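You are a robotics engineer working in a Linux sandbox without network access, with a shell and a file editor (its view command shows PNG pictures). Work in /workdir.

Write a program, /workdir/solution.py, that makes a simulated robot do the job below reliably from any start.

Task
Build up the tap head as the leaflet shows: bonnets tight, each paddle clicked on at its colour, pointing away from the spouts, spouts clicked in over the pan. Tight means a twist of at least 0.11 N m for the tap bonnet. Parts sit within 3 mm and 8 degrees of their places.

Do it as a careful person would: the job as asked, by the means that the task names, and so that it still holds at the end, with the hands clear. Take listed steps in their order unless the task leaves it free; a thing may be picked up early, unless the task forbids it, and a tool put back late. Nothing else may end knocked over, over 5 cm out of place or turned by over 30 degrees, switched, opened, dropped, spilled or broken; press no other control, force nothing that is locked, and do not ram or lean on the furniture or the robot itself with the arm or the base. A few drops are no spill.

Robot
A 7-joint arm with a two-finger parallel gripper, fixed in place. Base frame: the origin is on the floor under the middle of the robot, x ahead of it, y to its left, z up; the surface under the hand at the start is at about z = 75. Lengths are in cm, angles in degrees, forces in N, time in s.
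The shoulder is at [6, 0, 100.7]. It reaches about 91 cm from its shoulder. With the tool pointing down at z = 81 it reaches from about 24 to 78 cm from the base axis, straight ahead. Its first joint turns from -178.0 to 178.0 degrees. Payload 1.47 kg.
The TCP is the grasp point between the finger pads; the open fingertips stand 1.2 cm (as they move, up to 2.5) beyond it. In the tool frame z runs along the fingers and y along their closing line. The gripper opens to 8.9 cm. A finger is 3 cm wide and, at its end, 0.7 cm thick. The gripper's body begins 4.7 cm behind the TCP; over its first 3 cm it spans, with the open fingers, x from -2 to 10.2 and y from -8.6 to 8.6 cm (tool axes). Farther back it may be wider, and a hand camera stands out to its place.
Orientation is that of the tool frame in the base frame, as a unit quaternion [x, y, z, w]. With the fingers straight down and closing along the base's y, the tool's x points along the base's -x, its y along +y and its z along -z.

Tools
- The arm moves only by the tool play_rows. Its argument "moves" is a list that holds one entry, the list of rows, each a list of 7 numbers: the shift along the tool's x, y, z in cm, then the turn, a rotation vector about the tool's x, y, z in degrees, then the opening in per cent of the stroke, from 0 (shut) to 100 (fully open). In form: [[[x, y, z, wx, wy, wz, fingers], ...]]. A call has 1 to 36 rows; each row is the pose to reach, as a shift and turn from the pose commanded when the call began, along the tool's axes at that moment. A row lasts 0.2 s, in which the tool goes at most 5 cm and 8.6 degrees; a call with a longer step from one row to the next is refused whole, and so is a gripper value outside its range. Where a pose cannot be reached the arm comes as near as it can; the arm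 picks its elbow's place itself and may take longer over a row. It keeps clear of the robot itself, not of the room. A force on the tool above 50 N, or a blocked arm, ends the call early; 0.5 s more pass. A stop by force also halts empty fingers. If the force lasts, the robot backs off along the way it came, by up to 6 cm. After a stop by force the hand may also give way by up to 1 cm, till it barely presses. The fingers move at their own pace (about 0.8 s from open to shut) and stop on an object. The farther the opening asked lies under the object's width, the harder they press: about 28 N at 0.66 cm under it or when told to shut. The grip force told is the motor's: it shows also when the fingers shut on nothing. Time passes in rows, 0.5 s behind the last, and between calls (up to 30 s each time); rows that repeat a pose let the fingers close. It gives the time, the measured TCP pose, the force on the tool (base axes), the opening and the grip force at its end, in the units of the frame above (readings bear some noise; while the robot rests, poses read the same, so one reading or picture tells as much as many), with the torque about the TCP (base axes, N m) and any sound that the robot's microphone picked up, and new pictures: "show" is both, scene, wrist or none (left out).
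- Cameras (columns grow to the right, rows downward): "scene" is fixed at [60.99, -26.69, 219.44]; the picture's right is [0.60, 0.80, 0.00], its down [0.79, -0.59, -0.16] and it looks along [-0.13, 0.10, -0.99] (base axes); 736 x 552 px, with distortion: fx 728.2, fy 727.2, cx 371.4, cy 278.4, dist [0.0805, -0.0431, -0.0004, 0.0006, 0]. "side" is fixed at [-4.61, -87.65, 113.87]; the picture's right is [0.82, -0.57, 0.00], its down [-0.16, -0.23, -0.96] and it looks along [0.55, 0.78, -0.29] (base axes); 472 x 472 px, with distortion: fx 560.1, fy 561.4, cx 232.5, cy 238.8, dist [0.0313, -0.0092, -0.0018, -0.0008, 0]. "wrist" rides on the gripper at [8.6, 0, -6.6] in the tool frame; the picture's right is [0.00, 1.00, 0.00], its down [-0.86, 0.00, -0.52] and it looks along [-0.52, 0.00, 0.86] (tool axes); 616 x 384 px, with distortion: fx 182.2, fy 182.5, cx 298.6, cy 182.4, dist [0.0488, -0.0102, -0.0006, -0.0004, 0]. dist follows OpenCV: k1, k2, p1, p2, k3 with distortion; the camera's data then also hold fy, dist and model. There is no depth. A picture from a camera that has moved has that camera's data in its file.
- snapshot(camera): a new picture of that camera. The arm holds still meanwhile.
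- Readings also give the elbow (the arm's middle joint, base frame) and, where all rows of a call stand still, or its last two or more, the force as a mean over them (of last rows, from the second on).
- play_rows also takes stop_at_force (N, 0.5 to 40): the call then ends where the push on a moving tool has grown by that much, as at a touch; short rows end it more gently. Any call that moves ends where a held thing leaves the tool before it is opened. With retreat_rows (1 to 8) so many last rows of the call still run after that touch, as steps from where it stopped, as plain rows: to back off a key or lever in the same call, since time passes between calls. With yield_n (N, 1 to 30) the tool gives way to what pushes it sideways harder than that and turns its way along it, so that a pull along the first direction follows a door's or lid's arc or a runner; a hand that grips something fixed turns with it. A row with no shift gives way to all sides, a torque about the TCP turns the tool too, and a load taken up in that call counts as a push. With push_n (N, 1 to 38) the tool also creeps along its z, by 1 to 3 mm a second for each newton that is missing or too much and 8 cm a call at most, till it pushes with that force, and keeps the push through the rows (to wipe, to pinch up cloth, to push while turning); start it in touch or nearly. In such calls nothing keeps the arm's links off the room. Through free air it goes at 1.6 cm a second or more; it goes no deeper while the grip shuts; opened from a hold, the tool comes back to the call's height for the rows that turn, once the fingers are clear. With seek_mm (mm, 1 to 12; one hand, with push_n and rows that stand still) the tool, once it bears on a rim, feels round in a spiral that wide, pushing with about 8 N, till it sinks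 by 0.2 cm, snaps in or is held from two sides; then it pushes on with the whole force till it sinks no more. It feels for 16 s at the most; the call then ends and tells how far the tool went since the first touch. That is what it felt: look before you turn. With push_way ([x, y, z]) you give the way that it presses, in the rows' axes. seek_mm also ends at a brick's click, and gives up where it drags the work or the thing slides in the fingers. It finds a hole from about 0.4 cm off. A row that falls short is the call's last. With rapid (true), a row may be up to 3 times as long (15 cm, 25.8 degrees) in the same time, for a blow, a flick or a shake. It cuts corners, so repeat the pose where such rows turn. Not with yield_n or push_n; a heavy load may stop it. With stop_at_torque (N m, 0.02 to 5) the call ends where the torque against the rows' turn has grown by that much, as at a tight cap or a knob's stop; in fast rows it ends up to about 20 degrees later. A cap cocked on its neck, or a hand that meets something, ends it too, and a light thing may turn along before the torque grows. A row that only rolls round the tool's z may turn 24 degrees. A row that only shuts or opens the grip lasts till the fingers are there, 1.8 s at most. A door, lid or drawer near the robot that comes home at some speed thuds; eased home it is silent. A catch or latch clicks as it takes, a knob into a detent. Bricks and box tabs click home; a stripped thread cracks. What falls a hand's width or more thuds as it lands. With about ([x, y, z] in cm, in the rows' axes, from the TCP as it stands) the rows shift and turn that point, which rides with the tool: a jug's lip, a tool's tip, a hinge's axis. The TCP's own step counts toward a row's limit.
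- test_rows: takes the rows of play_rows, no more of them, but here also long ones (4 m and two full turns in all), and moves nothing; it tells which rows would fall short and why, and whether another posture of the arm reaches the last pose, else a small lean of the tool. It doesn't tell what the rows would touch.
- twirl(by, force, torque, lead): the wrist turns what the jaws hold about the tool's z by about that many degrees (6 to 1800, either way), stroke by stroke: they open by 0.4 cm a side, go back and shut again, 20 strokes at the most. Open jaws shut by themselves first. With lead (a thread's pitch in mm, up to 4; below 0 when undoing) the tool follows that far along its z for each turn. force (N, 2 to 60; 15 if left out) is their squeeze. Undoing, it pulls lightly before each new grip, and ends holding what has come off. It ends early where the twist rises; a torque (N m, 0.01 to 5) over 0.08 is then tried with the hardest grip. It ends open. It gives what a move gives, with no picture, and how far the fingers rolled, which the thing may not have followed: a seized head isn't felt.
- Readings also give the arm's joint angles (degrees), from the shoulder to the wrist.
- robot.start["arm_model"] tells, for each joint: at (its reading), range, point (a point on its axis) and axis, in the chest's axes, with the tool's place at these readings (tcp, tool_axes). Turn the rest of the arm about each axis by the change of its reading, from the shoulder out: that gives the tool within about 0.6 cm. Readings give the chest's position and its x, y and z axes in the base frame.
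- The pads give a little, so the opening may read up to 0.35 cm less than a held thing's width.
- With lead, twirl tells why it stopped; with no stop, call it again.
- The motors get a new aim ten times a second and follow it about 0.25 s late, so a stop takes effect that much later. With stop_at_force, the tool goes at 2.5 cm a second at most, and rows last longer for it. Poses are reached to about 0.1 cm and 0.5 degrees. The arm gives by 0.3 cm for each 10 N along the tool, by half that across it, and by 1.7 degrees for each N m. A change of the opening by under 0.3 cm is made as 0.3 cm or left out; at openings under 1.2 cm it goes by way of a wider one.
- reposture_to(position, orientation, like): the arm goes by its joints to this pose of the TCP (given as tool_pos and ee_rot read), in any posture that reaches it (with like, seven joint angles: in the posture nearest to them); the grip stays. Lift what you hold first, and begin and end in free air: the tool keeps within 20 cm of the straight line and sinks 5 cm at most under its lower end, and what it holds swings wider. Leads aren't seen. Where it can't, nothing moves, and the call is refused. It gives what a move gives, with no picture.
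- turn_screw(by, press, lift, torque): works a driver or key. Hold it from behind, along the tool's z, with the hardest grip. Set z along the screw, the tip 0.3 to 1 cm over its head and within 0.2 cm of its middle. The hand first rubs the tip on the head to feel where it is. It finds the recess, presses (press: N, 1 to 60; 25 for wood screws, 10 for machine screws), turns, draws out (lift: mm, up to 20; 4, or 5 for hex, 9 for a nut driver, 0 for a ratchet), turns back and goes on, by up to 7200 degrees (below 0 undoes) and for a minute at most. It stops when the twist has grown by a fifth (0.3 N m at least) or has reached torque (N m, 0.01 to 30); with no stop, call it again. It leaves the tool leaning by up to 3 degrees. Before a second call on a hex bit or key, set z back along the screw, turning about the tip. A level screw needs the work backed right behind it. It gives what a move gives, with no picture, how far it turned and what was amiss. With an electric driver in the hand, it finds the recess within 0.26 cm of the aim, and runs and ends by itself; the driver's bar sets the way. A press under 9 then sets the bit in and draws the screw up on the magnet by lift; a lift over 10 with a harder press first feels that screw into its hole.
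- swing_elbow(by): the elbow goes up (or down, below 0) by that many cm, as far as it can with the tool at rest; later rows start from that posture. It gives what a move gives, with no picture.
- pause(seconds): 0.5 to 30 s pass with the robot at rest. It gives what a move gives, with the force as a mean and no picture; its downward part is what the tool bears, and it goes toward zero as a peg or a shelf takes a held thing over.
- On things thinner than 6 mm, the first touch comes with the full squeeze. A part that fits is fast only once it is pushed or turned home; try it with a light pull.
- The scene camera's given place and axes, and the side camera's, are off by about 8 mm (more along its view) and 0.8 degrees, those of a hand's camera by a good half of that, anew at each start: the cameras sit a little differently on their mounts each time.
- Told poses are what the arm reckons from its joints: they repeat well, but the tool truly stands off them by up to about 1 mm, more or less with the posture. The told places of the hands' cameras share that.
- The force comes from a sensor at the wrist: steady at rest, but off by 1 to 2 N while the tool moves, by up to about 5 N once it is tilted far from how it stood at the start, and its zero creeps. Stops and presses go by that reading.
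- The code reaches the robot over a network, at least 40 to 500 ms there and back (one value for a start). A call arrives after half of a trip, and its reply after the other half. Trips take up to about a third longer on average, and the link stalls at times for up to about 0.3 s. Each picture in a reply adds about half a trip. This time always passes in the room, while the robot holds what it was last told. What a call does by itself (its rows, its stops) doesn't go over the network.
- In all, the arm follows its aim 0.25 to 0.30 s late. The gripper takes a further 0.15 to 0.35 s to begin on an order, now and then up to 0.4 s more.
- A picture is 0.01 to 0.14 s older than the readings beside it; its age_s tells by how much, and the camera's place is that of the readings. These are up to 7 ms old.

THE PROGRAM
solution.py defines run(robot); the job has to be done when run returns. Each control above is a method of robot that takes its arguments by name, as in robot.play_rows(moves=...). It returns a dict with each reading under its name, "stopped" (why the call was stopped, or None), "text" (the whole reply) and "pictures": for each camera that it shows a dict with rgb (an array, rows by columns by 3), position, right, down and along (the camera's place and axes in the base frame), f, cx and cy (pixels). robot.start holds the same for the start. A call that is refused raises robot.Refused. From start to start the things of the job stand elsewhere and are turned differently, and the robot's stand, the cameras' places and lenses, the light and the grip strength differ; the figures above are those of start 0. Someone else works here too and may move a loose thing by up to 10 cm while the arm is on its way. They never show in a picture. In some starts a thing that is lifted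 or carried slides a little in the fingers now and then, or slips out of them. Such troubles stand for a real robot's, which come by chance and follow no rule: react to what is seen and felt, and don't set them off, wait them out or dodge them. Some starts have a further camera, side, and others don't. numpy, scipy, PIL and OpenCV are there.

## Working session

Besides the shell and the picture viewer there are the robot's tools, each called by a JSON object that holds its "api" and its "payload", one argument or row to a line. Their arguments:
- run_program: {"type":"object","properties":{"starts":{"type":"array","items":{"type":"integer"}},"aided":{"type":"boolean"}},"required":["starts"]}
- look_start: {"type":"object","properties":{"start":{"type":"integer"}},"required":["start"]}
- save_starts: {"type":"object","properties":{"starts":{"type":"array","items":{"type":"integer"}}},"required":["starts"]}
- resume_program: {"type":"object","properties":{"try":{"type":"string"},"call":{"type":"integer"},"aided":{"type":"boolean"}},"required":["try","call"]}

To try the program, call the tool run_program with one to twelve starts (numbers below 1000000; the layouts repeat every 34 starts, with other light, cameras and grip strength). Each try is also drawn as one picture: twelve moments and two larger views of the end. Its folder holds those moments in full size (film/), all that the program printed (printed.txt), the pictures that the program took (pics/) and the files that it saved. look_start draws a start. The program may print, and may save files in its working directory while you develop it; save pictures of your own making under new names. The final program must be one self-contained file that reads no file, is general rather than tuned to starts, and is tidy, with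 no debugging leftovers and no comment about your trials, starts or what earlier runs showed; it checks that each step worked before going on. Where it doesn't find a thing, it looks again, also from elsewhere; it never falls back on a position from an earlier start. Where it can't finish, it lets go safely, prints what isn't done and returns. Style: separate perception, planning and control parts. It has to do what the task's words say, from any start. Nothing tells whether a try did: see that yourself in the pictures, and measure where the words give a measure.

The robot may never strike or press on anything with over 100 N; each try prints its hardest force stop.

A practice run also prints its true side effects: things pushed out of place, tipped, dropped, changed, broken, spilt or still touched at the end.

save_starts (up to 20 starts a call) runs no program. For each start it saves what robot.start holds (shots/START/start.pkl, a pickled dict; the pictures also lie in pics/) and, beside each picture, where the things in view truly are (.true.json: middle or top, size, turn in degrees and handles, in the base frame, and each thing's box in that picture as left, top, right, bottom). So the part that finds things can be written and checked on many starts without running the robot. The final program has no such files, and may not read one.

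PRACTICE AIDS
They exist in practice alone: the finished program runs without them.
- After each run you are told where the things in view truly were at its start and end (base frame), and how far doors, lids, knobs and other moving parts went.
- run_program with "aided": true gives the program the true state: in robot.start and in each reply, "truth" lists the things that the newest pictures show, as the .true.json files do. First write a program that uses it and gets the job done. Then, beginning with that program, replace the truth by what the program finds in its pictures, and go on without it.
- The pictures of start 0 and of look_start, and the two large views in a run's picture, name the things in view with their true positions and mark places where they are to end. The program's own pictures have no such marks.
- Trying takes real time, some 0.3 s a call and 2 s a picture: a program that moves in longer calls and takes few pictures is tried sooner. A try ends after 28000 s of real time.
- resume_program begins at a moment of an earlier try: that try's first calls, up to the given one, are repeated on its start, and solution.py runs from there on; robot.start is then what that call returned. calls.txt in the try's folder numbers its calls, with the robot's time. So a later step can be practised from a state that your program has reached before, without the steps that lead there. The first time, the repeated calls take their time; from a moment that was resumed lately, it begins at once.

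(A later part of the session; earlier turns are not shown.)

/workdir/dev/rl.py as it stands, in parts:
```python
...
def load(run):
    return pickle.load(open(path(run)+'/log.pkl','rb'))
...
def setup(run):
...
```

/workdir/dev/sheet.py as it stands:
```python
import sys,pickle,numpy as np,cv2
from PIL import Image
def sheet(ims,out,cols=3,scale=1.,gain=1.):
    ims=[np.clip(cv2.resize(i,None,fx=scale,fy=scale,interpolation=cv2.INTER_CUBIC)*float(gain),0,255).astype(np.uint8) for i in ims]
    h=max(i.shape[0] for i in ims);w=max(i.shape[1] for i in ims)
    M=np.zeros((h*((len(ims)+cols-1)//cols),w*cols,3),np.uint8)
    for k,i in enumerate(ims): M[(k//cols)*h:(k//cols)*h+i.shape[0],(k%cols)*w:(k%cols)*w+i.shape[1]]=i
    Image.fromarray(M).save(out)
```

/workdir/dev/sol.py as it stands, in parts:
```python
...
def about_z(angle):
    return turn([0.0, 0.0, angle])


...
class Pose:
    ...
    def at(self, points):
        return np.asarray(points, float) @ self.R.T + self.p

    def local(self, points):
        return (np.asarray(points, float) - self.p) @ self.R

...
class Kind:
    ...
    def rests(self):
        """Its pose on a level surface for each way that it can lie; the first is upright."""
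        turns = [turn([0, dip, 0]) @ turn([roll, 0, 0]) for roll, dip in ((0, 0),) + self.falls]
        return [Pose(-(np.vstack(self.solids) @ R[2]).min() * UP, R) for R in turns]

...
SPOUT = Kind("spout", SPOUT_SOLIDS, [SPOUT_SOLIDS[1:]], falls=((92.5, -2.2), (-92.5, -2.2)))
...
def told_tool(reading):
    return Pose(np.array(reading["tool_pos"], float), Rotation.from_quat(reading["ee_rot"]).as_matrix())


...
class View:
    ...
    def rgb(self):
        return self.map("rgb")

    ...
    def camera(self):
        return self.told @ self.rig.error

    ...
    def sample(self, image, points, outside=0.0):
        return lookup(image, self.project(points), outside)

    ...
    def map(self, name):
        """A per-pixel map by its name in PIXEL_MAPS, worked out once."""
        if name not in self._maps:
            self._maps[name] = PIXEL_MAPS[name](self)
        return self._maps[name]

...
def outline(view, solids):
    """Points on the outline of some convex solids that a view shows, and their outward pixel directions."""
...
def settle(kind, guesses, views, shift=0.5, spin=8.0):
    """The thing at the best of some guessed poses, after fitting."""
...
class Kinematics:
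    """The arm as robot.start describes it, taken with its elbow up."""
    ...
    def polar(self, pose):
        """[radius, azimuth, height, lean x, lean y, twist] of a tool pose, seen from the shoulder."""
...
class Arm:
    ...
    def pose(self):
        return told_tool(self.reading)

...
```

{"api": "run_program", "payload": {
  "starts": [186,187,188,189,190,191,192,193],
  "aided": true
}}

```text
start 186: the program ran to its end; ended at 248 s after 144 calls; force stops 0; side effects: none; picture: runs/028_start186/film.png
truly, at the start (base frame, cm): drip pan middle [29.7, 22.9, 76.0], turned -92.0 degrees; drip grille middle [43.3, -19.0, 76.6], turned 177.0 degrees; tap plunger middle [37.8, 29.0, 77.3], turned 144.0 degrees; tap spring middle [63.4, 44.0, 75.7], turned -61.0 degrees; tap plunger middle [60.7, 13.3, 77.3], turned 54.0 degrees; tap spring middle [51.5, 39.1, 76.7], turned 42.0 degrees; tap plunger middle [63.1, 36.5, 77.3], turned -106.0 degrees; tap spring middle [63.5, 25.4, 75.7], turned 175.0 degrees; tap bonnet middle [33.5, 54.4, 75.9], turned -12.0 degrees; red tap paddle middle [35.5, -30.0, 76.0], turned 20.0 degrees; spout middle [35.7, -4.7, 79.3], turned -16.0 degrees; tap bonnet middle [51.1, 57.6, 75.9], turned -128.0 degrees; yellow tap paddle middle [51.0, -26.0, 76.0], turned -118.0 degrees; spout middle [41.5, -6.3, 79.3], turned -16.0 degrees; tap bonnet middle [46.4, 52.0, 75.9], turned 172.0 degrees; blue tap paddle middle [73.1, -21.6, 76.0], turned 122.0 degrees
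truly, at the end (base frame, cm): drip pan middle [45.2, 16.1, 76.6], turned -90.0 degrees; drip grille middle [45.2, 16.0, 77.6], turned -90.0 degrees; tap plunger middle [37.8, 29.0, 77.3], turned 144.0 degrees; tap spring middle [63.4, 44.0, 75.7], turned -61.0 degrees; tap plunger middle [60.7, 13.3, 77.3], turned 54.0 degrees; tap spring middle [51.5, 39.1, 76.7], turned 42.0 degrees; tap plunger middle [63.1, 36.5, 77.3], turned -106.0 degrees; tap spring middle [63.5, 25.4, 75.7], turned 175.0 degrees; tap bonnet middle [33.5, 54.4, 75.9], turned -12.0 degrees; red tap paddle middle [35.5, -30.0, 76.0], turned 20.0 degrees; spout middle [35.7, -4.7, 79.3], turned -16.0 degrees; tap bonnet middle [51.1, 57.6, 75.9], turned -128.0 degrees; yellow tap paddle middle [51.0, -26.0, 76.0], turned -118.0 degrees; spout middle [41.5, -6.3, 79.3], turned -16.0 degrees; tap bonnet middle [46.4, 52.0, 75.9], turned 172.0 degrees; blue tap paddle middle [73.1, -21.6, 76.0], turned 122.0 degrees
real 122 cpu 29 | [144] Not done: fitting the plunger of the red valve; fitting the plunger of the yellow valve; fitting the plunger of the blue valve; fitting the spring of the red valve; fitting the spring of the yel

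start 187: the program ran to its end; ended at 1295 s after 477 calls; force stops 0; side effects: none; picture: runs/028_start187/film.png
truly, at the start (base frame, cm): drip pan middle [22.7, 34.7, 76.0], turned -52.0 degrees; drip grille middle [40.8, 16.1, 76.6], turned -43.0 degrees; tap plunger middle [26.2, 68.2, 77.3], turned 153.0 degrees; tap spring middle [30.8, 38.7, 75.7], turned 65.0 degrees; tap plunger middle [26.8, 41.6, 77.3], turned -13.0 degrees; tap spring middle [37.6, 55.8, 75.7], turned 93.0 degrees; tap plunger middle [35.5, 74.1, 77.3], turned 61.0 degrees; tap spring middle [45.1, 58.8, 75.7], turned 151.0 degrees; tap bonnet middle [13.1, 61.0, 75.9], turned 85.0 degrees; red tap paddle middle [60.7, 5.2, 76.0], turned 176.0 degrees; spout middle [60.9, 19.9, 79.3], turned 65.0 degrees; tap bonnet middle [28.0, 63.4, 75.9], turned -149.0 degrees; yellow tap paddle middle [71.7, 22.2, 76.0], turned 105.0 degrees; spout middle [63.4, 25.3, 79.3], turned 65.0 degrees; tap bonnet middle [34.5, 66.4, 75.9], turned 6.0 degrees; blue tap paddle middle [79.2, 34.2, 76.0], turned -100.0 degrees
truly, at the end (base frame, cm): drip pan middle [42.0, 36.3, 76.6], turned -45.0 degrees; drip grille middle [41.9, 36.2, 77.6], turned -45.0 degrees; tap plunger middle [55.2, 37.4, 81.9], turned 114.0 degrees; tap spring middle [49.1, 43.5, 81.5], turned 59.0 degrees; tap plunger middle [49.2, 43.5, 81.9], turned -34.0 degrees; tap spring middle [55.2, 37.4, 81.6], turned -6.0 degrees; tap plunger middle [43.1, 49.5, 81.9], turned 30.0 degrees; tap spring middle [43.2, 49.5, 81.5], turned 100.0 degrees; tap bonnet middle [43.1, 49.5, 81.9], turned 48.0 degrees; red tap paddle middle [44.5, 50.8, 83.8], turned -46.0 degrees; spout middle [38.3, 44.7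, 81.6], turned -45.0 degrees; tap bonnet middle [55.2, 37.5, 81.9], turned 162.0 degrees; yellow tap paddle middle [50.4, 44.8, 83.8], turned -45.0 degrees; spout middle [50.3, 32.7, 81.6], turned -46.0 degrees; tap bonnet middle [49.1, 43.5, 81.9], turned -16.0 degrees; blue tap paddle middle [56.4, 38.8, 83.8], turned -44.0 degrees
real 512 cpu 23 | [477] The tap head is built up.

start 188: the program ran to its end; ended at 1541 s after 710 calls; force stops 0; side effects: none; picture: runs/028_start188/film.png
truly, at the start (base frame, cm): drip pan middle [35.2, 23.7, 76.0], turned -91.0 degrees; drip grille middle [31.5, -16.0, 76.6], turned -84.0 degrees; tap plunger middle [64.1, 23.5, 77.3], turned -149.0 degrees; tap spring middle [29.2, 1.0, 75.7], turned 118.0 degrees; tap plunger middle [53.8, 45.1, 77.3], turned 90.0 degrees; tap spring middle [70.4, 38.8, 75.7], turned -54.0 degrees; tap plunger middle [60.3, 17.6, 77.3], turned -60.0 degrees; tap spring middle [68.0, 29.7, 75.7], turned 75.0 degrees; tap bonnet middle [34.4, 42.5, 75.9], turned 32.0 degrees; red tap paddle middle [49.5, -33.3, 76.0], turned -140.0 degrees; spout middle [44.5, -20.8, 79.3], turned -1.0 degrees; tap bonnet middle [60.2, 44.1, 75.9], turned -30.0 degrees; yellow tap paddle middle [41.2, -40.9, 76.0], turned -10.0 degrees; spout middle [50.5, -20.9, 79.3], turned -1.0 degrees; tap bonnet middle [45.9, 29.2, 75.9], turned -157.0 degrees; blue tap paddle middle [58.8, -30.3, 76.0], turned 39.0 degrees
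truly, at the end (base frame, cm): drip pan middle [45.3, 1.0, 76.6], turned -90.0 degrees; drip grille middle [45.2, 1.0, 77.6], turned -90.0 degrees; tap plunger middle [55.5, 1.1, 81.9], turned -165.0 degrees; tap spring middle [55.5, 1.0, 81.6], turned 139.0 degrees; tap plunger middle [55.6, -7.4, 81.9], turned 13.0 degrees; tap spring middle [55.5, 9.6, 81.6], turned -72.0 degrees; tap plunger middle [55.5, 9.6, 81.9], turned -68.0 degrees; tap spring middle [55.5, -7.4, 81.6], turned 30.0 degrees; tap bonnet middle [55.5, 9.5, 81.9], turned -15.0 degrees; red tap paddle middle [57.3, 9.5, 83.8], turned -90.0 degrees; spout middle [48.6, 9.5, 81.6], turned -89.0 degrees; tap bonnet middle [55.5, -7.5, 81.9], turned 25.0 degrees; yellow tap paddle middle [57.3, 1.0, 83.8], turned -91.0 degrees; spout middle [48.7, 1.0, 81.6], turned -90.0 degrees; tap bonnet middle [55.5, 1.0, 81.9], turned 168.0 degrees; blue tap paddle middle [57.4, -7.5, 83.8], turned -90.0 degrees
real 661 cpu 71 | [710] Not done: fitting the spout of the blue valve; clicking the spout of the blue valve in.

start 189: the program ran to its end; ended at 1758 s after 838 calls; force stops 0; side effects: none; picture: runs/028_start189/film.png
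truly, at the start (base frame, cm): drip pan middle [39.9, -9.7, 76.0], turned -141.0 degrees; drip grille middle [14.3, -30.1, 76.6], turned -119.0 degrees; tap plunger middle [57.1, -28.8, 77.3], turned 30.0 degrees; tap spring middle [40.0, -25.7, 76.3], turned 54.0 degrees; tap plunger middle [31.1, -6.3, 77.3], turned -101.0 degrees; tap spring middle [63.8, -15.7, 75.7], turned 13.0 degrees; tap plunger middle [58.6, -25.1, 77.3], turned 115.0 degrees; tap spring middle [48.6, -16.5, 75.7], turned 88.0 degrees; tap bonnet middle [52.6, 2.3, 75.9], turned -140.0 degrees; red tap paddle middle [-0.3, -43.9, 76.0], turned -37.0 degrees; spout middle [17.9, -41.3, 79.3], turned -39.0 degrees; tap bonnet middle [66.6, -21.3, 75.9], turned -137.0 degrees; yellow tap paddle middle [20.1, -60.2, 76.0], turned -47.0 degrees; spout middle [22.6, -45.1, 79.3], turned -39.0 degrees; tap bonnet middle [75.6, -15.3, 75.9], turned 87.0 degrees; blue tap paddle middle [28.4, -66.3, 76.0], turned 177.0 degrees
truly, at the end (base frame, cm): drip pan middle [36.2, -27.8, 76.6], turned -135.0 degrees; drip grille middle [36.2, -27.8, 77.6], turned -135.0 degrees; tap plunger middle [37.4, -41.0, 81.9], turned -22.0 degrees; tap spring middle [49.4, -29.0, 81.5], turned -129.0 degrees; tap plunger middle [43.5, -35.0, 81.9], turned -138.0 degrees; tap spring middle [37.4, -41.1, 81.5], turned -4.0 degrees; tap plunger middle [49.5, -29.0, 81.9], turned 100.0 degrees; tap spring middle [43.5, -35.0, 81.5], turned -8.0 degrees; tap bonnet middle [49.5, -29.0, 81.9], turned -166.0 degrees; red tap paddle middle [50.8, -30.3, 83.8], turned -133.0 degrees; spout middle [29.6, -41.7, 77.3], turned -162.0 degrees; tap bonnet middle [43.5, -35.0, 81.9], turned -163.0 degrees; yellow tap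 paddle middle [44.7, -36.4, 83.8], turned -138.0 degrees; spout middle [38.7, -30.2, 81.6], turned -136.0 degrees; tap bonnet middle [37.5, -41.0, 81.9], turned 54.0 degrees; blue tap paddle middle [38.8, -42.3, 83.8], turned -134.0 degrees
real 759 cpu 83 | [838] Not done: fitting the spout of the blue valve; clicking the spout of the blue valve in.

start 190: the program ran to its end; ended at 1253 s after 521 calls; force stops 0; side effects: none; picture: runs/028_start190/film.png
truly, at the start (base frame, cm): drip pan middle [2.5, 46.9, 76.0], turned -44.0 degrees; drip grille middle [30.7, 22.5, 76.6], turned -43.0 degrees; tap plunger middle [-1.2, 58.6, 77.3], turned 59.0 degrees; tap spring middle [42.8, 51.8, 75.7], turned 9.0 degrees; tap plunger middle [16.7, 69.3, 77.3], turned 118.0 degrees; tap spring middle [-5.6, 70.8, 75.7], turned 59.0 degrees; tap plunger middle [25.3, 65.4, 77.3], turned -146.0 degrees; tap spring middle [27.7, 41.3, 76.3], turned 49.0 degrees; tap bonnet middle [-9.5, 64.6, 75.9], turned -175.0 degrees; red tap paddle middle [49.6, 12.5, 76.0], turned -42.0 degrees; spout middle [38.8, 25.2, 79.3], turned 15.0 degrees; tap bonnet middle [11.4, 70.3, 75.9], turned -34.0 degrees; yellow tap paddle middle [66.0, 22.2, 76.0], turned 40.0 degrees; spout middle [44.6, 26.7, 79.3], turned 15.0 degrees; tap bonnet middle [21.6, 77.4, 75.9], turned -87.0 degrees; blue tap paddle middle [56.2, 39.4, 76.0], turned 86.0 degrees
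truly, at the end (base frame, cm): drip pan middle [27.8, 43.4, 76.6], turned -44.0 degrees; drip grille middle [27.7, 43.3, 77.6], turned -44.0 degrees; tap plunger middle [35.1, 50.6, 81.9], turned 28.0 degrees; tap spring middle [41.0, 44.6, 81.6], turned 11.0 degrees; tap plunger middle [28.9, 56.5, 81.9], turned 99.0 degrees; tap spring middle [35.0, 50.5, 81.6], turned -17.0 degrees; tap plunger middle [41.0, 44.6, 81.9], turned -164.0 degrees; tap spring middle [28.9, 56.6, 81.6], turned 76.0 degrees; tap bonnet middle [29.0, 56.6, 81.9], turned 147.0 degrees; red tap paddle middle [30.3, 57.9, 83.8], turned -45.0 degrees; spout middle [24.2, 51.7, 81.6], turned -44.0 degrees; tap bonnet middle [35.0, 50.6, 81.9], turned -58.0 degrees; yellow tap paddle middle [36.3, 51.9, 83.8], turned -43.0 degrees; spout middle [36.2, 39.7, 81.6], turned -45.0 degrees; tap bonnet middle [41.0, 44.5, 81.9], turned -100.0 degrees; blue tap paddle middle [42.3, 45.9, 83.8], turned -44.0 degrees
real 514 cpu 28 | [521] The tap head is built up.

start 191: the program ran to its end; ended at 876 s after 360 calls; force stops 0; side effects: none; picture: runs/028_start191/film.png
truly, at the start (base frame, cm): drip pan middle [30.7, 28.4, 76.0], turned -85.0 degrees; drip grille middle [30.3, -0.1, 76.6], turned -87.0 degrees; tap plunger middle [59.7, 21.6, 77.3], turned 151.0 degrees; tap spring middle [46.5, 10.1, 76.3], turned -88.0 degrees; tap plunger middle [38.5, 48.3, 77.3], turned 17.0 degrees; tap spring middle [43.9, 13.1, 76.3], turned 83.0 degrees; tap plunger middle [72.8, 41.7, 77.3], turned -118.0 degrees; tap spring middle [38.6, 22.6, 75.7], turned 51.0 degrees; tap bonnet middle [38.3, 39.5, 75.9], turned -68.0 degrees; red tap paddle middle [36.1,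 -25.9, 76.0], turned -174.0 degrees; spout middle [41.1, -10.5, 79.3], turned -20.0 degrees; tap bonnet middle [44.6, 43.1, 75.9], turned 177.0 degrees; yellow tap paddle middle [41.8, -33.7, 76.0], turned -168.0 degrees; spout middle [46.8, -12.6, 79.3], turned -20.0 degrees; tap bonnet middle [58.5, 42.6, 75.9], turned 24.0 degrees; blue tap paddle middle [52.0, -25.9, 76.0], turned 132.0 degrees
truly, at the end (base frame, cm): drip pan middle [45.3, 11.2, 77.3], turned -90.0 degrees; drip grille middle [30.3, -0.1, 76.6], turned -87.0 degrees; tap plunger middle [59.7, 21.6, 77.3], turned 151.0 degrees; tap spring middle [62.4, -18.2, 75.7], turned 91.0 degrees; tap plunger middle [38.5, 48.3, 77.3], turned 17.0 degrees; tap spring middle [47.5, 22.5, 76.3], turned 90.0 degrees; tap plunger middle [72.8, 41.7, 77.3], turned -118.0 degrees; tap spring middle [39.0, 28.1, 75.7], turned 50.0 degrees; tap bonnet middle [38.3, 39.5, 75.9], turned -68.0 degrees; red tap paddle middle [36.1, -25.9, 76.0], turned -174.0 degrees; spout middle [41.1, -10.5, 79.3], turned -20.0 degrees; tap bonnet middle [44.6, 43.1, 75.9], turned 177.0 degrees; yellow tap paddle middle [41.8, -33.7, 76.0], turned -168.0 degrees; spout middle [46.8, -12.6, 79.3], turned -20.0 degrees; tap bonnet middle [58.5, 42.6, 75.9], turned 24.0 degrees; blue tap paddle middle [52.0, -25.9, 76.0], turned 132.0 degrees
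real 426 cpu 106 | [360] Not done: fitting the pan; fitting the grille; centring the grille; fitting the plunger of the red valve; fitting the plunger of the yellow valve; fitting the plunger of the blue valve; fitting

start 192: the program ran to its end; ended at 1132 s after 461 calls; force stops 0; side effects: none; picture: runs/028_start192/film.png
truly, at the start (base frame, cm): drip pan middle [31.4, 14.6, 76.0], turned 107.0 degrees; drip grille middle [33.3, -16.2, 76.6], turned 88.0 degrees; tap plunger middle [52.7, 34.7, 77.3], turned -17.0 degrees; tap spring middle [39.5, 34.4, 75.7], turned 142.0 degrees; tap plunger middle [61.9, 35.9, 77.3], turned 44.0 degrees; tap spring middle [52.0, 29.3, 75.7], turned -6.0 degrees; tap plunger middle [60.6, 30.7, 77.3], turned 97.0 degrees; tap spring middle [39.4, -2.7, 75.7], turned 7.0 degrees; tap bonnet middle [43.7, 29.2, 75.9], turned -133.0 degrees; red tap paddle middle [43.0, -31.7, 76.0], turned -116.0 degrees; spout middle [43.3, -19.8, 79.3], turned -14.0 degrees; tap bonnet middle [41.0, 39.1, 75.9], turned 0.0 degrees; yellow tap paddle middle [42.3, -38.9, 76.0], turned -177.0 degrees; spout middle [49.2, -21.3, 79.3], turned -14.0 degrees; tap bonnet middle [69.9, 29.1, 75.9], turned 53.0 degrees; blue tap paddle middle [57.8, -32.5, 76.0], turned -16.0 degrees
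truly, at the end (base frame, cm): drip pan middle [45.3, 1.0, 76.6], turned 90.0 degrees; drip grille middle [45.3, 1.0, 77.6], turned 90.0 degrees; tap plunger middle [55.5, -7.5, 81.9], turned -56.0 degrees; tap spring middle [55.6, 9.4, 81.5], turned 95.0 degrees; tap plunger middle [55.6, 1.0, 81.9], turned 14.0 degrees; tap spring middle [55.6, 1.0, 81.6], turned -48.0 degrees; tap plunger middle [55.6, 9.5, 81.9], turned 80.0 degrees; tap spring middle [55.5, -7.5, 81.5], turned -11.0 degrees; tap bonnet middle [55.5, 1.0, 81.9], turned -160.0 degrees; red tap paddle middle [57.3, 9.6, 83.8], turned -88.0 degrees; spout middle [48.7, 1.0, 81.6], turned -90.0 degrees; tap bonnet middle [55.5, 9.5, 81.9], turned -34.0 degrees; yellow tap paddle middle [57.3, 0.9, 83.8], turned -92.0 degrees; spout middle [48.7, -7.5, 81.6], turned -91.0 degrees; tap bonnet middle [55.5, -7.5, 81.9], turned -11.0 degrees; blue tap paddle middle [57.3, -7.5, 83.8], turned -91.0 degrees
real 454 cpu 22 | [461] The tap head is built up.

start 193: the program ran to its end; ended at 1194 s after 469 calls; force stops 0; side effects: none; picture: runs/028_start193/film.png
truly, at the start (base frame, cm): drip pan middle [31.4, 14.7, 76.0], turned -93.0 degrees; drip grille middle [33.4, -16.8, 76.6], turned -109.0 degrees; tap plunger middle [34.2, -0.1, 77.3], turned -58.0 degrees; tap spring middle [65.3, 12.7, 75.7], turned -27.0 degrees; tap plunger middle [67.3, 29.3, 77.3], turned 86.0 degrees; tap spring middle [63.6, 5.1, 75.7], turned -105.0 degrees; tap plunger middle [38.7, 10.7, 77.3], turned 55.0 degrees; tap spring middle [54.4, 26.3, 75.7], turned -39.0 degrees; tap bonnet middle [38.6, 25.1, 75.9], turned -102.0 degrees; red tap paddle middle [45.9, -41.6, 76.0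], turned 172.0 degrees; spout middle [45.4, -29.2, 79.3], turned 19.0 degrees; tap bonnet middle [54.9, 38.3, 75.9], turned 134.0 degrees; yellow tap paddle middle [54.5, -43.0, 76.0], turned -177.0 degrees; spout middle [51.0, -27.2, 79.3], turned 19.0 degrees; tap bonnet middle [59.8, 27.0, 75.9], turned 7.0 degrees; blue tap paddle middle [68.7, -37.8, 76.0], turned 91.0 degrees
truly, at the end (base frame, cm): drip pan middle [45.3, -4.1, 76.6], turned 90.0 degrees; drip grille middle [45.3, -4.1, 77.6], turned -90.0 degrees; tap plunger middle [55.5, -12.4, 81.9], turned -73.0 degrees; tap spring middle [55.4, -12.5, 81.6], turned 157.0 degrees; tap plunger middle [55.5, 4.5, 81.9], turned -25.0 degrees; tap spring middle [55.6, 4.6, 81.5], turned -36.0 degrees; tap plunger middle [55.5, -3.9, 81.9], turned 30.0 degrees; tap spring middle [55.6, -4.0, 81.6], turned -70.0 degrees; tap bonnet middle [55.5, 4.5, 81.9], turned -129.0 degrees; red tap paddle middle [57.3, 4.5, 83.8], turned -92.0 degrees; spout middle [48.7, 4.5, 81.6], turned -89.0 degrees; tap bonnet middle [55.5, -4.0, 81.9], turned 127.0 degrees; yellow tap paddle middle [57.4, -4.0, 83.8], turned -90.0 degrees; spout middle [48.7, -12.5, 81.6], turned -90.0 degrees; tap bonnet middle [55.5, -12.5, 81.9], turned -39.0 degrees; blue tap paddle middle [57.4, -12.5, 83.8], turned -91.0 degrees
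real 457 cpu 23 | [469] The tap head is built up.
```

```bash
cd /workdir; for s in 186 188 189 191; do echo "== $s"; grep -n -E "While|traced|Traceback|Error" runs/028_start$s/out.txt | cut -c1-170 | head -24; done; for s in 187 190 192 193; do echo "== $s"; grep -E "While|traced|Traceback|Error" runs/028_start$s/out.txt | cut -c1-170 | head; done
```

```text
== 186
10:[60] While fitting the pan: the pan slipped from the fingers
11:[73]   traced pan [45. 16. 78.] -> (array([45.2, 16. , 76.6]), 0, 0.44) true ([45.3, 15.9, 76.6], 0)
25:[127] While fitting the plunger of the red valve: the arm fell short of a pose
26:[129] While fitting the plunger of the red valve: the arm fell short of a pose
27:[131] While fitting the plunger of the red valve: the arm fell short of a pose
28:[133] While fitting the plunger of the red valve: the arm fell short of a pose
29:[135] While fitting the plunger of the red valve: the arm fell short of a pose
30:[137] While fitting the plunger of the red valve: the arm fell short of a pose
31:[139] While fitting the plunger of the red valve: the arm fell short of a pose
== 188
9:[56] While fitting the pan: the arm was stopped: stopped in row 2: the held thing left the tool; the commanded pose is now the measured one
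10:[67]   traced pan [35. 24. 81.] -> (array([35. , 23.6, 76. ]), 0, 0.61) true ([35.1, 23.6, 76.0], 0)
46:[179] While fitting the plunger of the blue valve: the arm was stopped: stopped in row 16: the held thing left the tool; the commanded pose is now the measured one
47:[190]   traced plunger [56. -6. 86.] -> (array([59.6,  2.3, 77.3]), 0, 0.49) true ([59.6, 2.3, 77.3], 0)
143:[512] While fitting the spout of the yellow valve: the arm was stopped: stopped in row 10: the held thing left the tool; the commanded pose is now the measured one
156:[563] While fitting the spout of the blue valve: no spout is in sight
158:[587] While fitting the spout of the blue valve: no spout is in sight
160:[611] While fitting the spout of the blue valve: no spout is in sight
162:[635] While fitting the spout of the blue valve: no spout is in sight
164:[659] While fitting the spout of the blue valve: no spout is in sight
166:[685] While fitting the spout of the blue valve: no spout is in sight
168:[709] While fitting the spout of the blue valve: no spout is in sight
== 189
120:[422] While fitting the spout of the red valve: the arm was stopped: stopped in row 2: the held thing left the tool; the commanded pose is now the measured one
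121:[433]   traced spout [ 18. -41.  85.] -> (array([ 21.1, -39. ,  76.5]), 65, 0.42) true ([21.1, -39.7, 76.2], 68)
134:[500] While fitting the spout of the red valve: the spout is not where it was
157:[574] While fitting the spout of the blue valve: no spout is in sight
163:[613] While fitting the spout of the blue valve: the arm was stopped: stopped in row 2: the held thing left the tool; the commanded pose is now the measured one
164:[624]   traced spout [ 20. -42.  85.] -> (array([ 24.4, -43.7,  77.2]), 121, 0.4) true ([23.6, -43.9, 77.9], 126)
178:[682] While fitting the spout of the blue valve: the spout slipped from the fingers
179:[695]   traced spout [ 29. -49.  80.] -> (array([ 27.6, -50. ,  76.7]), 96, 0.41) true ([28.2, -50.1, 76.8], 96)
194:[762] While fitting the spout of the blue valve: the spout is not where it was
196:[787] While fitting the spout of the blue valve: no spout is in sight
198:[811] While fitting the spout of the blue valve: no spout is in sight
200:[837] While fitting the spout of the blue valve: no spout is in sight
== 191
18:[89] While fitting the pan: the pan does not go in
32:[140] While fitting the pan: the pan does not go in
49:[197] While fitting the pan: the pan does not show at its place
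50:[209]   traced pan [45. 11. 77.] -> (array([45.1, 11.4, 77.1]), 3, 0.42) true ([45.3, 11.2, 77.3], 3)
57:[237] While fitting the pan: the fingers met something beside the pan
58:[249]   traced pan [45. 11. 77.] -> (array([45.2, 11.2, 77.3]), 4, 0.39) true ([45.3, 11.2, 77.3], 3)
65:[278] While fitting the pan: the fingers met something beside the pan
66:[289]   traced pan [45. 11. 77.] -> (array([45.2, 11.1, 77.3]), 3, 0.41) true ([45.3, 11.2, 77.3], 3)
73:[317] While fitting the pan: the fingers met something beside the pan
74:[328]   traced pan [45. 11. 77.] -> (array([45.2, 11.1, 77.3]), 3, 0.39) true ([45.3, 11.2, 77.3], 3)
81:[356] While fitting the pan: the fingers met something beside the pan
== 187
== 190
[299] While fitting the bonnet of the blue valve: the bonnet is not where it was
== 192
== 193
```

```bash
cd /workdir && sed -n 17,25p runs/028_start186/out.txt | cut -c1-160; cat > dev/calls.py <<'EOF'
from rl import *
run,a,b=sys.argv[1],int(sys.argv[2]),int(sys.argv[3])
log,vs,rig,head=setup(run); kin=Kinematics(log[0][2])
for i in range(a,b+1):
    n,kw,r,w=log[i]
    if 'tool_pos' not in r: print(i,n,w[-60:]); continue
    m=kw.get('moves',[[]])[0]
    print(i,n,len(m),np.round(m[-1],1).tolist() if m else '',{k:v for k,v in kw.items() if k not in('moves','push_way')} or '','H',head.pose.local(r['tool_pos']).round(1).tolist(),'op',r['opening'],'F',r['ft_force'],'J',np.round(r['joint angles']).astype(int).tolist() if len(sys.argv)>4 else '',str(r['stopped'] or '')[:60],w[-50:])
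EOF
dev/py dev/calls.py 028_start186 124 130 j; dev/py -c "
from rl import *
print(load('028_start186')[127][2]['text'][:700])"
```

```text
[103]   seen grille 0.54 [-0.01 -0.01] [ 43.36 -18.96  75.02]
[105]   took grille 0 0.6 27.4 [ 42. -27.  79.   0.  -0. 114.]
[112]   down True -0.04
[119]   fitted grille 0.84 [0.09 0.   0.  ] 0.4
[119] centring the grille
[121]   fitted grille 0.85 [0.09 0.   0.  ] 0.4
[121] fitting the plunger of the red valve
[124]   seen plunger 0.59 [-0.04 -0.04] [63.02 36.53 75.02]
[127] While fitting the plunger of the red valve: the arm fell short of a pose
124 snapshot ersist>fit>seat_plunger>fetch>inspect>look_at>look_down>look
125 play_rows 3 [0.0, 0.0, 0.0, 0.0, 0.0, 0.0, 24.8]  H [6.6, 12.4, 9.2] op 2.24 F [0.7, -0.2, 0.1] J [166, -51, -125, 86, -41, 62, -34]  >seat_plunger>fetch>take>travel>set_grip>play>call
126 swing_elbow 0  {'by': 25} H [6.6, 12.4, 9.2] op 2.24 F [0.4, -0.3, 0.3] J [171, -46, -133, 87, -33, 59, -38]  _plunger>fetch>take>travel>follow>raise_elbow>call
127 play_rows 6 [8.3, -0.1, -1.2, 1.4, -4.7, -28.4, 24.8]  H [7.6, 18.9, 10.8] op 2.24 F [0.7, -0.2, -0.3] J [175, -77, -93, 63, -77, 92, -47]  it>seat_plunger>fetch>take>travel>follow>play>call
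128 play_rows 3 [0.0, 0.0, 0.0, 0.0, 0.0, 0.0, 34.3]  H [7.5, 19.0, 10.8] op 3.04 F [0.4, -0.3, -0.1] J [175, -77, -93, 63, -77, 92, -47]  ll>persist>free_the_hand>let_go>set_grip>play>call
129 play_rows 3 [0.0, 0.0, -3.0, 0.0, 0.0, 0.0, 34.3]  H [7.7, 18.9, 11.8] op 3.04 F [0.2, 0.1, -0.1] J [176, -76, -93, 63, -76, 93, -47]  persist>free_the_hand>let_go>rise>follow>play>call
130 play_rows 3 [0.0, 0.0, 0.0, 0.0, 0.0, 0.0, 43.3]  H [7.7, 18.9, 11.8] op 3.84 F [0.2, -0.4, 0.3] J [176, -76, -93, 63, -76, 93, -47]  ll>persist>free_the_hand>let_go>set_grip>play>call
clock: 227.5
tool_pos: [63.0, 35.04, 85.82]
ee_rot: [0.603, 0.798, 0.005, -0.006]
ft_force: [0.7, -0.2, -0.3]
moment: [0.02, 0.11, 0.0]
opening: 2.24
grip_force: 0.1
joint angles: [175.4, -77.2, -93.1, 63.4, -76.7, 92.3, -47.0]
elbow: [34.99, 2.91, 106.91]
out of reach, approached as far as the arm can: row 4 (row 4: joint 1 at its end (1 is at the shoulder); short by 1.0 cm and 3.0 degrees)
joints allow a turn about the tool's z of: [220.0, -120.0]
chest position: [-0.0, -0.01, 100.7]
chest axes: [[1.0, -0.0001, 0.0], [0.0001, 1.0, 0.0], [0.0, 0.0, 1.0]]
```

```bash
cd /workdir && cat > /tmp/t13.py <<'EOF'
from rl import *
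log,vs,rig,head=setup('028_start186'); kin=Kinematics(log[0][2])
for i in range(96,127):
    n,kw,r,w=log[i]
    if 'joint angles' in r and (n!='play_rows' or len(kw['moves'][0])>5): print(i,n[:6],kin.polar(told_tool(r)).round().astype(int).tolist(),np.round(r['joint angles']).astype(int).tolist(),np.round(r['elbow']).tolist(),w.split('>')[-4:-1])
print([l for l in log[126][2]['text'].splitlines() if 'elbow' in l or 'swing' in l])
EOF
dev/py /tmp/t13.py
```

```text
97 play_r [42, -35, 81, 20, 3, 278] [66, -30, -109, 134, -14, 43, -96] [4.0, -17.0, 125.0] ['travel', 'follow', 'play']
100 swing_ [42, -35, 81, 20, 3, 278] [81, -18, -123, 134, 6, 42, -111] [8.0, -12.0, 128.0] ['travel', 'follow', 'raise_elbow']
101 play_r [42, -27, 85, 1, 0, 118] [102, -2, -130, 137, -1, 41, 62] [11.0, -3.0, 130.0] ['travel', 'follow', 'play']
104 play_r [42, -27, 79, 0, 0, 113] [110, -12, -138, 139, -15, 34, 78] [13.0, -8.0, 129.0] ['<genexpr', '', 'play']
108 swing_ [42, -27, 85, 0, 0, 113] [105, -2, -132, 137, -2, 42, 68] [11.0, -3.0, 130.0] ['travel', 'follow', 'raise_elbow']
109 play_r [43, 22, 84, 0, 0, 157] [137, -7, -115, 136, -10, 41, 30] [14.0, -1.0, 130.0] ['travel', 'follow', 'play']
112 play_r [42, 22, 80, 0, 0, 158] [143, -16, -122, 137, -23, 37, 39] [17.0, -3.0, 128.0] ['<genexpr', '', 'play']
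113 play_r [42, 22, 80, 0, 0, 158] [142, -16, -121, 137, -23, 37, 39] [17.0, -3.0, 128.0] ['seat_grille', 'spiral_in', 'play']
116 swing_ [42, 22, 83, 0, 0, 158] [136, -10, -113, 137, -14, 41, 32] [14.0, -1.0, 129.0] ['travel', 'follow', 'raise_elbow']
117 play_r [36, 26, 83, -7, -13, 154] [152, 22, -116, 160, 32, 21, 8] [0.0, 8.0, 129.0] ['travel', 'follow', 'play']
122 swing_ [36, 26, 83, -7, -13, 154] [158, 18, -123, 160, 22, 19, 14] [1.0, 7.0, 129.0] ['travel', 'follow', 'raise_elbow']
123 play_r [63, 27, 84, 4, -3, 236] [166, -51, -125, 86, -41, 62, -34] [31.0, -2.0, 117.0] ['travel', 'follow', 'play']
126 swing_ [63, 27, 84, 4, -3, 236] [171, -46, -133, 87, -33, 59, -38] [30.0, 0.0, 118.0] ['travel', 'follow', 'raise_elbow']
['elbow: [30.0, 0.3, 118.39]']
```

```bash
cd /workdir && sed -n 139,158p runs/028_start188/out.txt | cut -c1-150; echo; sed -n 116,196p runs/028_start189/out.txt | grep -v -E "pressed|eased|load|fitted|down" | cut -c1-130; echo; sed -n 1,20p runs/028_start191/out.txt | cut -c1-120; ls runs/028_start18[89]/trace*
```

```text
[501] fitting the spout of the yellow valve
[503]   seen spout 0.41 [ 0.08 -0.01] [ 56.57 -17.94  75.1 ]
[506]   seen spout 0.49 [-0.   -0.01] [ 56.56 -17.94  75.1 ]
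[509]   took spout 0 1.0 27.9 [ 54. -21.  82.   3.   1. 287.]
[512] While fitting the spout of the yellow valve: the arm was stopped: stopped in row 10: the held thing left the tool; the commanded pose is now the
[537]   fitted spout 0.15 [0. 0. 0.] 25.1
[539]   seen spout 0.43 [ 0.03 -0.06] [ 50.52 -17.9   75.1 ]
[543]   seen spout 0.48 [-0.01  0.01] [ 50.51 -17.89  75.1 ]
[546]   took spout 0 1.0 27.5 [ 49. -23.  82.   3.   1. 294.]
[550]   load 0.4
[555]   down True 0.84
[556]   seek [-0.21  0.04 -0.38] stopped in row 4: it sank and bears again, or is held from two sides; 
[557]   pressed ['heard: snap'] [ 0.93 -0.02  6.85] [0.0, -1.8, 18.5]
[558]   eased [ 0.95 -0.02  6.85] [2.3, -2.2, 1.9]
[563]   fitted spout 0.45 [0. 0. 0.] 0.2
[563] clicking the spout of the yellow valve in
[563] fitting the spout of the blue valve
[563] While fitting the spout of the blue valve: no spout is in sight
[587]   fitted spout 0.17 [0. 0. 0.] 19.2
[587] While fitting the spout of the blue valve: no spout is in sight

[411]   seen spout 0.47 [-0.08  0.07] [ 19.72 -38.93  75.1 ]
[414]   seen spout 0.53 [0.   0.01] [ 19.72 -38.92  75.1 ]
[417]   took spout 0 1.01 28.0 [ 42. -72.  82.   3.   2. 302.]
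[422] While fitting the spout of the red valve: the arm was stopped: stopped in row 2: the held thing left the tool; the commanded
[433]   traced spout [ 18. -41.  85.] -> (array([ 21.1, -39. ,  76.5]), 65, 0.42) true ([21.1, -39.7, 76.2], 68)
[462]   seen spout 0.38 [-0.36  0.15] [ 22.26 -34.6   75.47]
[465]   seen spout 0.37 [ 0.12 -0.01] [ 22.38 -34.61  75.47]
[467]   took spout 1 1.08 28.0 [ 43. -65.  79.  -0.  -0. 177.]
[479]   seen spout 0.43 [-0.37  0.33] [ 11.66 -45.11  75.88]
[482]   seen spout 0.46 [0.01 0.05] [ 11.67 -45.05  75.88]
[484]   took spout 1 1.04 27.9 [ 46. -89.  78.  19.   5. 102.]
[492]   seek [-0.37 -0.22  1.06] None
[494]   seek [-0.95 -0.32  0.3 ] stopped in row 4: it sank and bears again, or is held from two sides; 
[500]   seen spout 0.25 [ 0.47 -0.04] [ 20.31 -38.95  75.1 ]
[500] While fitting the spout of the red valve: the spout is not where it was
[526]   seen spout 0.44 [-0.15 -0.03] [ 29.49 -46.71  75.1 ]
[529]   seen spout 0.49 [0.01 0.01] [ 29.49 -46.7   75.1 ]
[532]   took spout 0 1.01 27.9 [ 53. -65.  82.   3.   1. 297.]
[542]   seek [-0.03  0.08 -0.35] stopped in row 4: it sank and bears again, or is held from two sides; 
[549] clicking the spout of the red valve in
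[549] fitting the spout of the yellow valve
[551]   seen spout 0.46 [-0.01  0.07] [ 25.04 -42.73  75.1 ]
[555]   seen spout 0.45 [0.01 0.01] [ 25.05 -42.72  75.1 ]
[558]   took spout 0 1.01 27.8 [ 47. -68.  82.   3.   1. 295.]
[574] clicking the spout of the yellow valve in
[574] fitting the spout of the blue valve
[574] While fitting the spout of the blue valve: no spout is in sight
[602]   seen spout 0.32 [ 0.   -0.02] [ 20.31 -38.97  75.1 ]
[605]   seen spout 0.34 [-0.    0.02] [ 20.31 -38.95  75.1 ]
[608]   took spout 0 1.01 28.1 [ 43. -71.  82.   1.   3. 335.]
[613] While fitting the spout of the blue valve: the arm was stopped: stopped in row 2: the held thing left the tool; the commande
[624]   traced spout [ 20. -42.  85.] -> (array([ 24.4, -43.7,  77.2]), 121, 0.4) true ([23.6, -43.9, 77.9], 126)
[648]   seen spout 0.34 [-0.04 -0.1 ] [ 28.26 -46.19  78.76]
[651]   seen spout 0.46 [0.01 0.02] [ 28.27 -46.17  78.76]
[653]   took spout 1 1.51 28.2 [ 44. -70.  79.   0.   0. 132.]
[665]   seen spout 0.32 [0.65 1.39] [ 27.35 -54.55  75.88]
[668]   seen spout 0.34 [0.05 0.31] [ 27.4  -54.24  75.88]
[670]   took spout 1 1.04 27.3 [ 58. -73.  78.  20.  -1.  84.]
[678]   seek [-0.61  0.09  1.73] stopped in row 4: it sank and bears again, or is held from two sides; 
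[680]   seek [-0.74 -0.03  0.72] stopped in row 4: it sank and bears again, or is held from two sides; 
[682]   seek [-0.99  0.15  0.15] stopped in row 4: the held thing left the tool; the commanded pose is 
[682] While fitting the spout of the blue valve: the spout slipped from the fingers
[695]   traced spout [ 29. -49.  80.] -> (array([ 27.6, -50. ,  76.7]), 96, 0.41) true ([28.2, -50.1, 76.8], 96)
[721]   seen spout 0.4 [-0.02 -0.01] [ 23.13 -51.6   76.02]
[725]   seen spout 0.53 [-0.01  0.07] [ 23.12 -51.53  76.02]
[727]   took spout 2 1.12 28.1 [ 57. -68.  77.  -0.  -0. 232.]
[739]   seen spout 0.39 [0.78 0.72] [ 20.27 -54.13  75.88]
[743]   seen spout 0.46 [0.06 0.1 ] [ 20.33 -54.02  75.88]
[745]   took spout 2 1.08 28.2 [ 60. -73.  78.  -8.  18. 208.]
[752]   seek [ 0.16 -0.51  1.07] None
[754]   seek [ 0.16 -0.9   0.64] None
[756]   seek [-0.2  -0.73  0.04] None
[762]   seen spout 0.2 [ 0.2  -0.06] [ 29.73 -46.94  75.1 ]
[762] While fitting the spout of the blue valve: the spout is not where it was
[787] While fitting the spout of the blue valve: no spout is in sight

[38] clearing the pocket
[44]   seen spring 1.35 [-0.04 -0.11] [45.76 10.07 76.32]
[47]   seen spring 0.19 [0. 0.] [45.76 10.07 76.32]
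[49]   took spring 1 1.36 18.8 [ 41.  14.  78.  -0.  -0. 348.]
[64] fitting the pan
[67]    ends 0.62 0.69
[67]   seen pan 0.62 [-0.07  0.01] [30.72 28.37 75.02]
[71]    ends 0.61 0.67
[71]   seen pan 0.61 [-0.   -0.03] [30.72 28.34 75.02]
[73]   took pan 0 5.6 28.4 [ 38.  49.  78.   0.  -0. 226.]
[74]    ends 0.61 0.64
[80]   down True 1.41
[81]   seek [-0.6   0.64  1.4 ] None
[84]   down True 1.41
[85]   seek [-0.2  -0.66  1.4 ] None
[88]   down True 1.38
[89]   seek [-0.12  0.69  1.37] None
[89] While fitting the pan: the pan does not go in
[117]   fitted pan 0.38 [-0.18  0.55  0.  ] 0.0
[119]    ends 0.63 0.69
runs/028_start188/trace_0067.pkl
runs/028_start188/trace_0190.pkl
runs/028_start189/trace_0433.pkl
runs/028_start189/trace_0624.pkl
runs/028_start189/trace_0695.pkl
```

```bash
cd /workdir && cat > /tmp/t14.py <<'EOF'
from rl import *
log,vs,rig,head=setup('028_start189'); tiles=[]
for v in vs:
    if v.i in range(479,501) or v.i in range(668,684) or v.i in range(743,763):
        im=np.clip(v.rgb[:330,130:470]*190/v.map('level'),0,255).astype(np.uint8).copy(); cv2.putText(im,f"{v.i} {v.where.split('>')[-3][:12]}",(1,14),0,.5,(255,0,0),1); tiles.append(im)
while len(tiles)%4: tiles.append(tiles[0]*0)
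cv2.imwrite('v/a.png',np.vstack([np.hstack(tiles[k:k+4]) for k in range(0,len(tiles),4)])[...,::-1])
EOF
dev/py /tmp/t14.py; dev/py dev/calls.py 028_start189 484 498 | cut -c1-210
```

```text
484 play_rows 3 [0.0, 0.0, 0.0, 0.0, 0.0, 0.0, 0.0]  H [-18.0, -33.6, 3.2] op 1.04 F [-0.9, -0.1, 2.9] J   eat_spout>fetch>move_aside>take>set_grip>play>call
485 play_rows 4 [-0.7, 0.0, -1.9, 0.0, 0.0, 0.0, 0.0]  H [-18.0, -33.5, 4.9] op 1.04 F [-0.3, -0.2, -3.0] J   _spout>fetch>move_aside>take>move>follow>play>call
486 play_rows 2 [-1.2, 0.0, -3.3, 0.0, 0.0, 0.0, 0.0]  H [-17.9, -33.4, 8.4] op 1.04 F [-0.3, -0.1, -2.8] J   _spout>fetch>move_aside>take>move>follow>play>call
487 play_rows 26 [-11.2, 4.6, 2.3, 65.8, 17.8, -137.4, 0.0]  H [-15.8, -21.4, 9.9] op 1.08 F [0.5, 0.1, -4.1] J   >move_aside>set_down>carry>travel>follow>play>call
488 play_rows 5 [-2.0, -0.4, 1.3, 0.7, 4.0, -10.8, 0.0]  H [-15.8, -20.5, 7.7] op 1.08 F [0.7, 0.0, -3.8] J   >move_aside>set_down>carry>travel>follow>play>call
489 snapshot >persist>fit>seat_spout>fetch>move_aside>set_down>carry>look
490 play_rows 2 [-0.0, 0.1, -0.0, 0.2, 0.1, 0.1, 0.0]  H [-15.8, -20.6, 7.7] op 1.08 F [0.7, 0.1, -3.9] J   h>move_aside>set_down>insert>move>follow>play>call
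491 play_rows 26 [-3.6, 0.0, 1.1, 0.0, 0.0, 0.0, 0.0] {'stop_at_force': 3.0} H [-15.8, -20.6, 6.2] op 1.08 F [0.5, 0.0, -3.2] J  stopped in row 12: the force on the tool changed by as much  ove_aside>set_down>i
492 play_rows 4 [0.0, 0.0, 0.0, 0.0, 0.0, 0.0, 0.0] {'push_n': 5, 'seek_mm': 4} H [-15.9, -21.0, 5.8] op 1.01 F [0.2, 0.8, 0.1] J   t>fetch>move_aside>set_down>insert>press>play>call
493 play_rows 13 [-1.8, 0.0, 0.6, 0.0, 0.0, 0.0, 0.0] {'stop_at_force': 3.0} H [-15.9, -21.0, 5.8] op 1.01 F [0.0, 0.7, -2.2] J  stopped in row 3: the force on the tool changed by as much a ove_aside>set_down>i
494 play_rows 4 [0.0, 0.0, 0.0, 0.0, 0.0, 0.0, 0.0] {'push_n': 5, 'seek_mm': 4} H [-16.2, -21.5, 5.0] op 1.01 F [1.1, 0.8, -2.0] J  stopped in row 4: it sank and bears again, or is held from t t>fetch>move_asid
495 play_rows 3 [0.0, 0.0, 0.0, 0.0, 0.0, 0.0, 20.4]  H [-16.2, -21.5, 5.0] op 1.87 F [0.2, 0.4, -3.7] J   etch>move_aside>set_down>let_go>set_grip>play>call
496 play_rows 5 [0.0, 0.0, -3.0, 0.0, 0.0, 0.0, 20.4]  H [-18.4, -23.4, 5.9] op 1.87 F [0.2, 0.4, -3.6] J   h>move_aside>set_down>let_go>move>follow>play>call
497 play_rows 3 [2.9, -0.0, -0.9, 0.0, 0.0, 0.0, 20.4]  H [-18.3, -23.4, 8.9] op 1.87 F [0.0, 0.4, -3.6] J   h>move_aside>set_down>let_go>rise>follow>play>call
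498 play_rows 20 [6.2, 10.5, 3.2, 53.0, -59.2, -71.8, 20.4]  H [-7.7, -28.0, 13.8] op 1.87 F [0.4, 0.0, -2.1] J   >inspect>look_at>look_down>travel>follow>play>call
```

View /workdir/v/a.png

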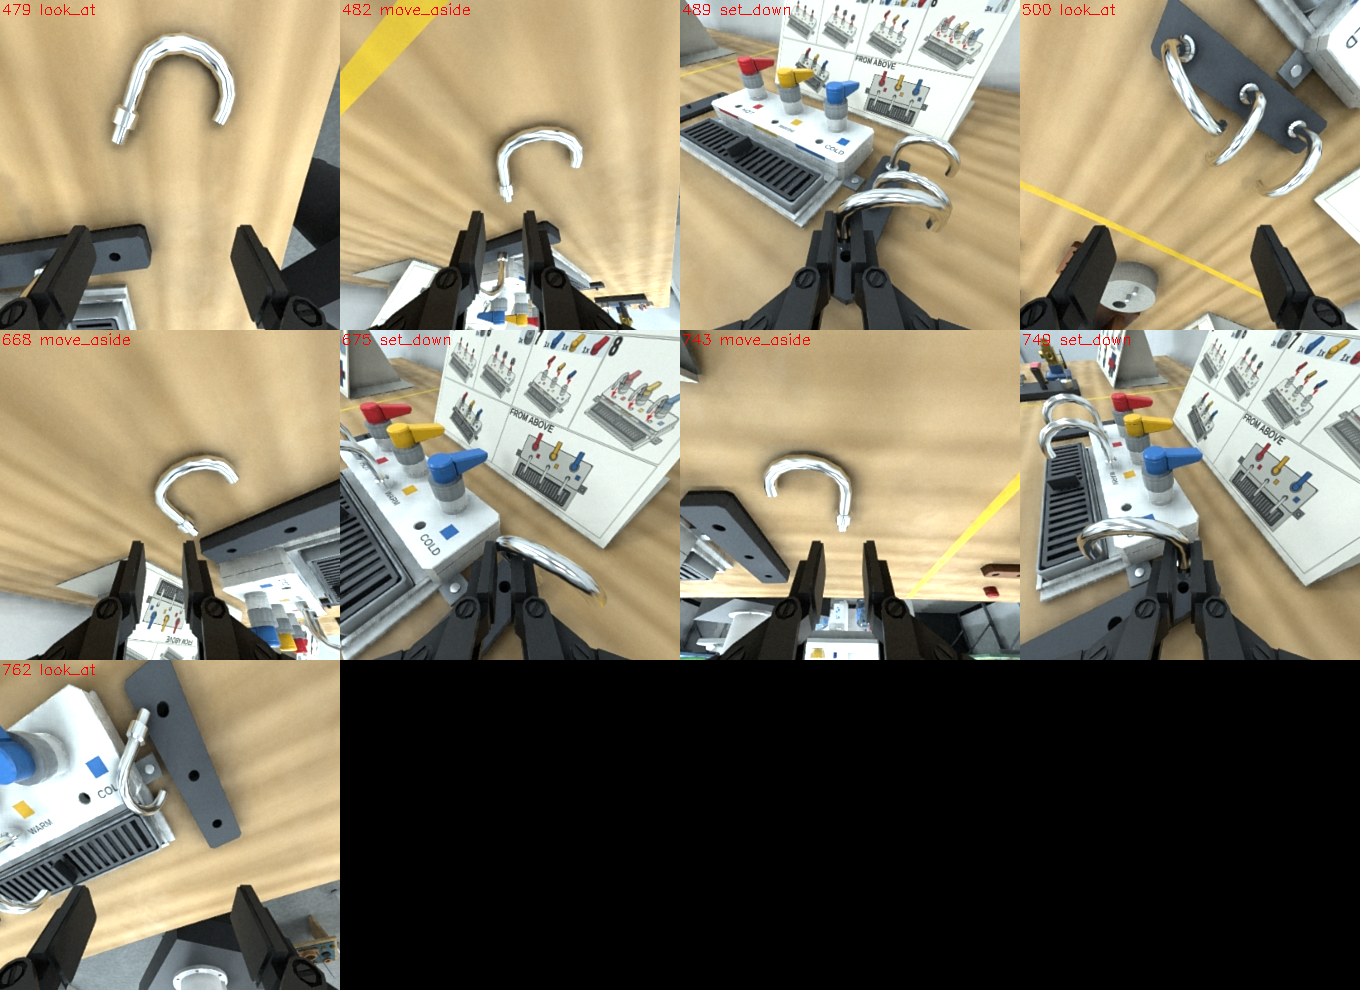

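```bash
cd /workdir && cat > /tmp/t15.py <<'EOF'
from rl import *
log,vs,rig,head=setup('028_start189'); tiles=[]
for i,p,rest in ((479,[11.66,-45.11,75.88],1),(739,[20.27,-54.13,75.88],2)):
    v=[v for v in vs if v.i==i][0]
    t=settle(SPOUT,[Pose(np.array(p),about_z(y)@SPOUT.rests[rest].R) for y in range(0,360,10)],[v],.6,8); print(t.support,t.pose.p)
    x,z=np.meshgrid(np.arange(-7.5,2,.015),np.arange(9.5,-1,-.015))
    im=np.clip(v.sample(v.rgb,t.pose.at(np.stack([x,0*x,z],-1)))*190/v.map('level'),0,255).astype(np.uint8).copy()
    for k in range(0,10): im[int((9.5-k)/.015),::5]=(255,0,0)
    for k in range(-7,2): im[::5,int((k+7.5)/.015)]=(255,0,0)
    for q in t.pose.local(outline(v,t.solids)[0]): cv2.circle(im,(int((q[0]+7.5)/.015),int((9.5-q[2])/.015)),1,(0,200,0),-1)
    tiles.append(im); print(t.pose.local(v.camera.p))
cv2.imwrite('v/a.png',np.hstack(tiles)[...,::-1])
print([t for t in v.truth if t['name']=='spout'][:1])
EOF
dev/py /tmp/t15.py
```

```text
0.41983434557914734 [ 11.8901 -44.2016  75.88  ]
[-1.5386596  13.48855392  4.43283274]
0.38817331194877625 [ 20.4902 -53.5591  75.88  ]
[  0.25197148 -13.42786004   4.83519479]
[{'name': 'spout', 'centre': [25.6, -55.2, 75.7], 'size': [1.6, 7.3, 7.9], 'yaw': -40.0, 'tilt': 93, 'foot_top_z': [74.6, 76.7]}]
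```

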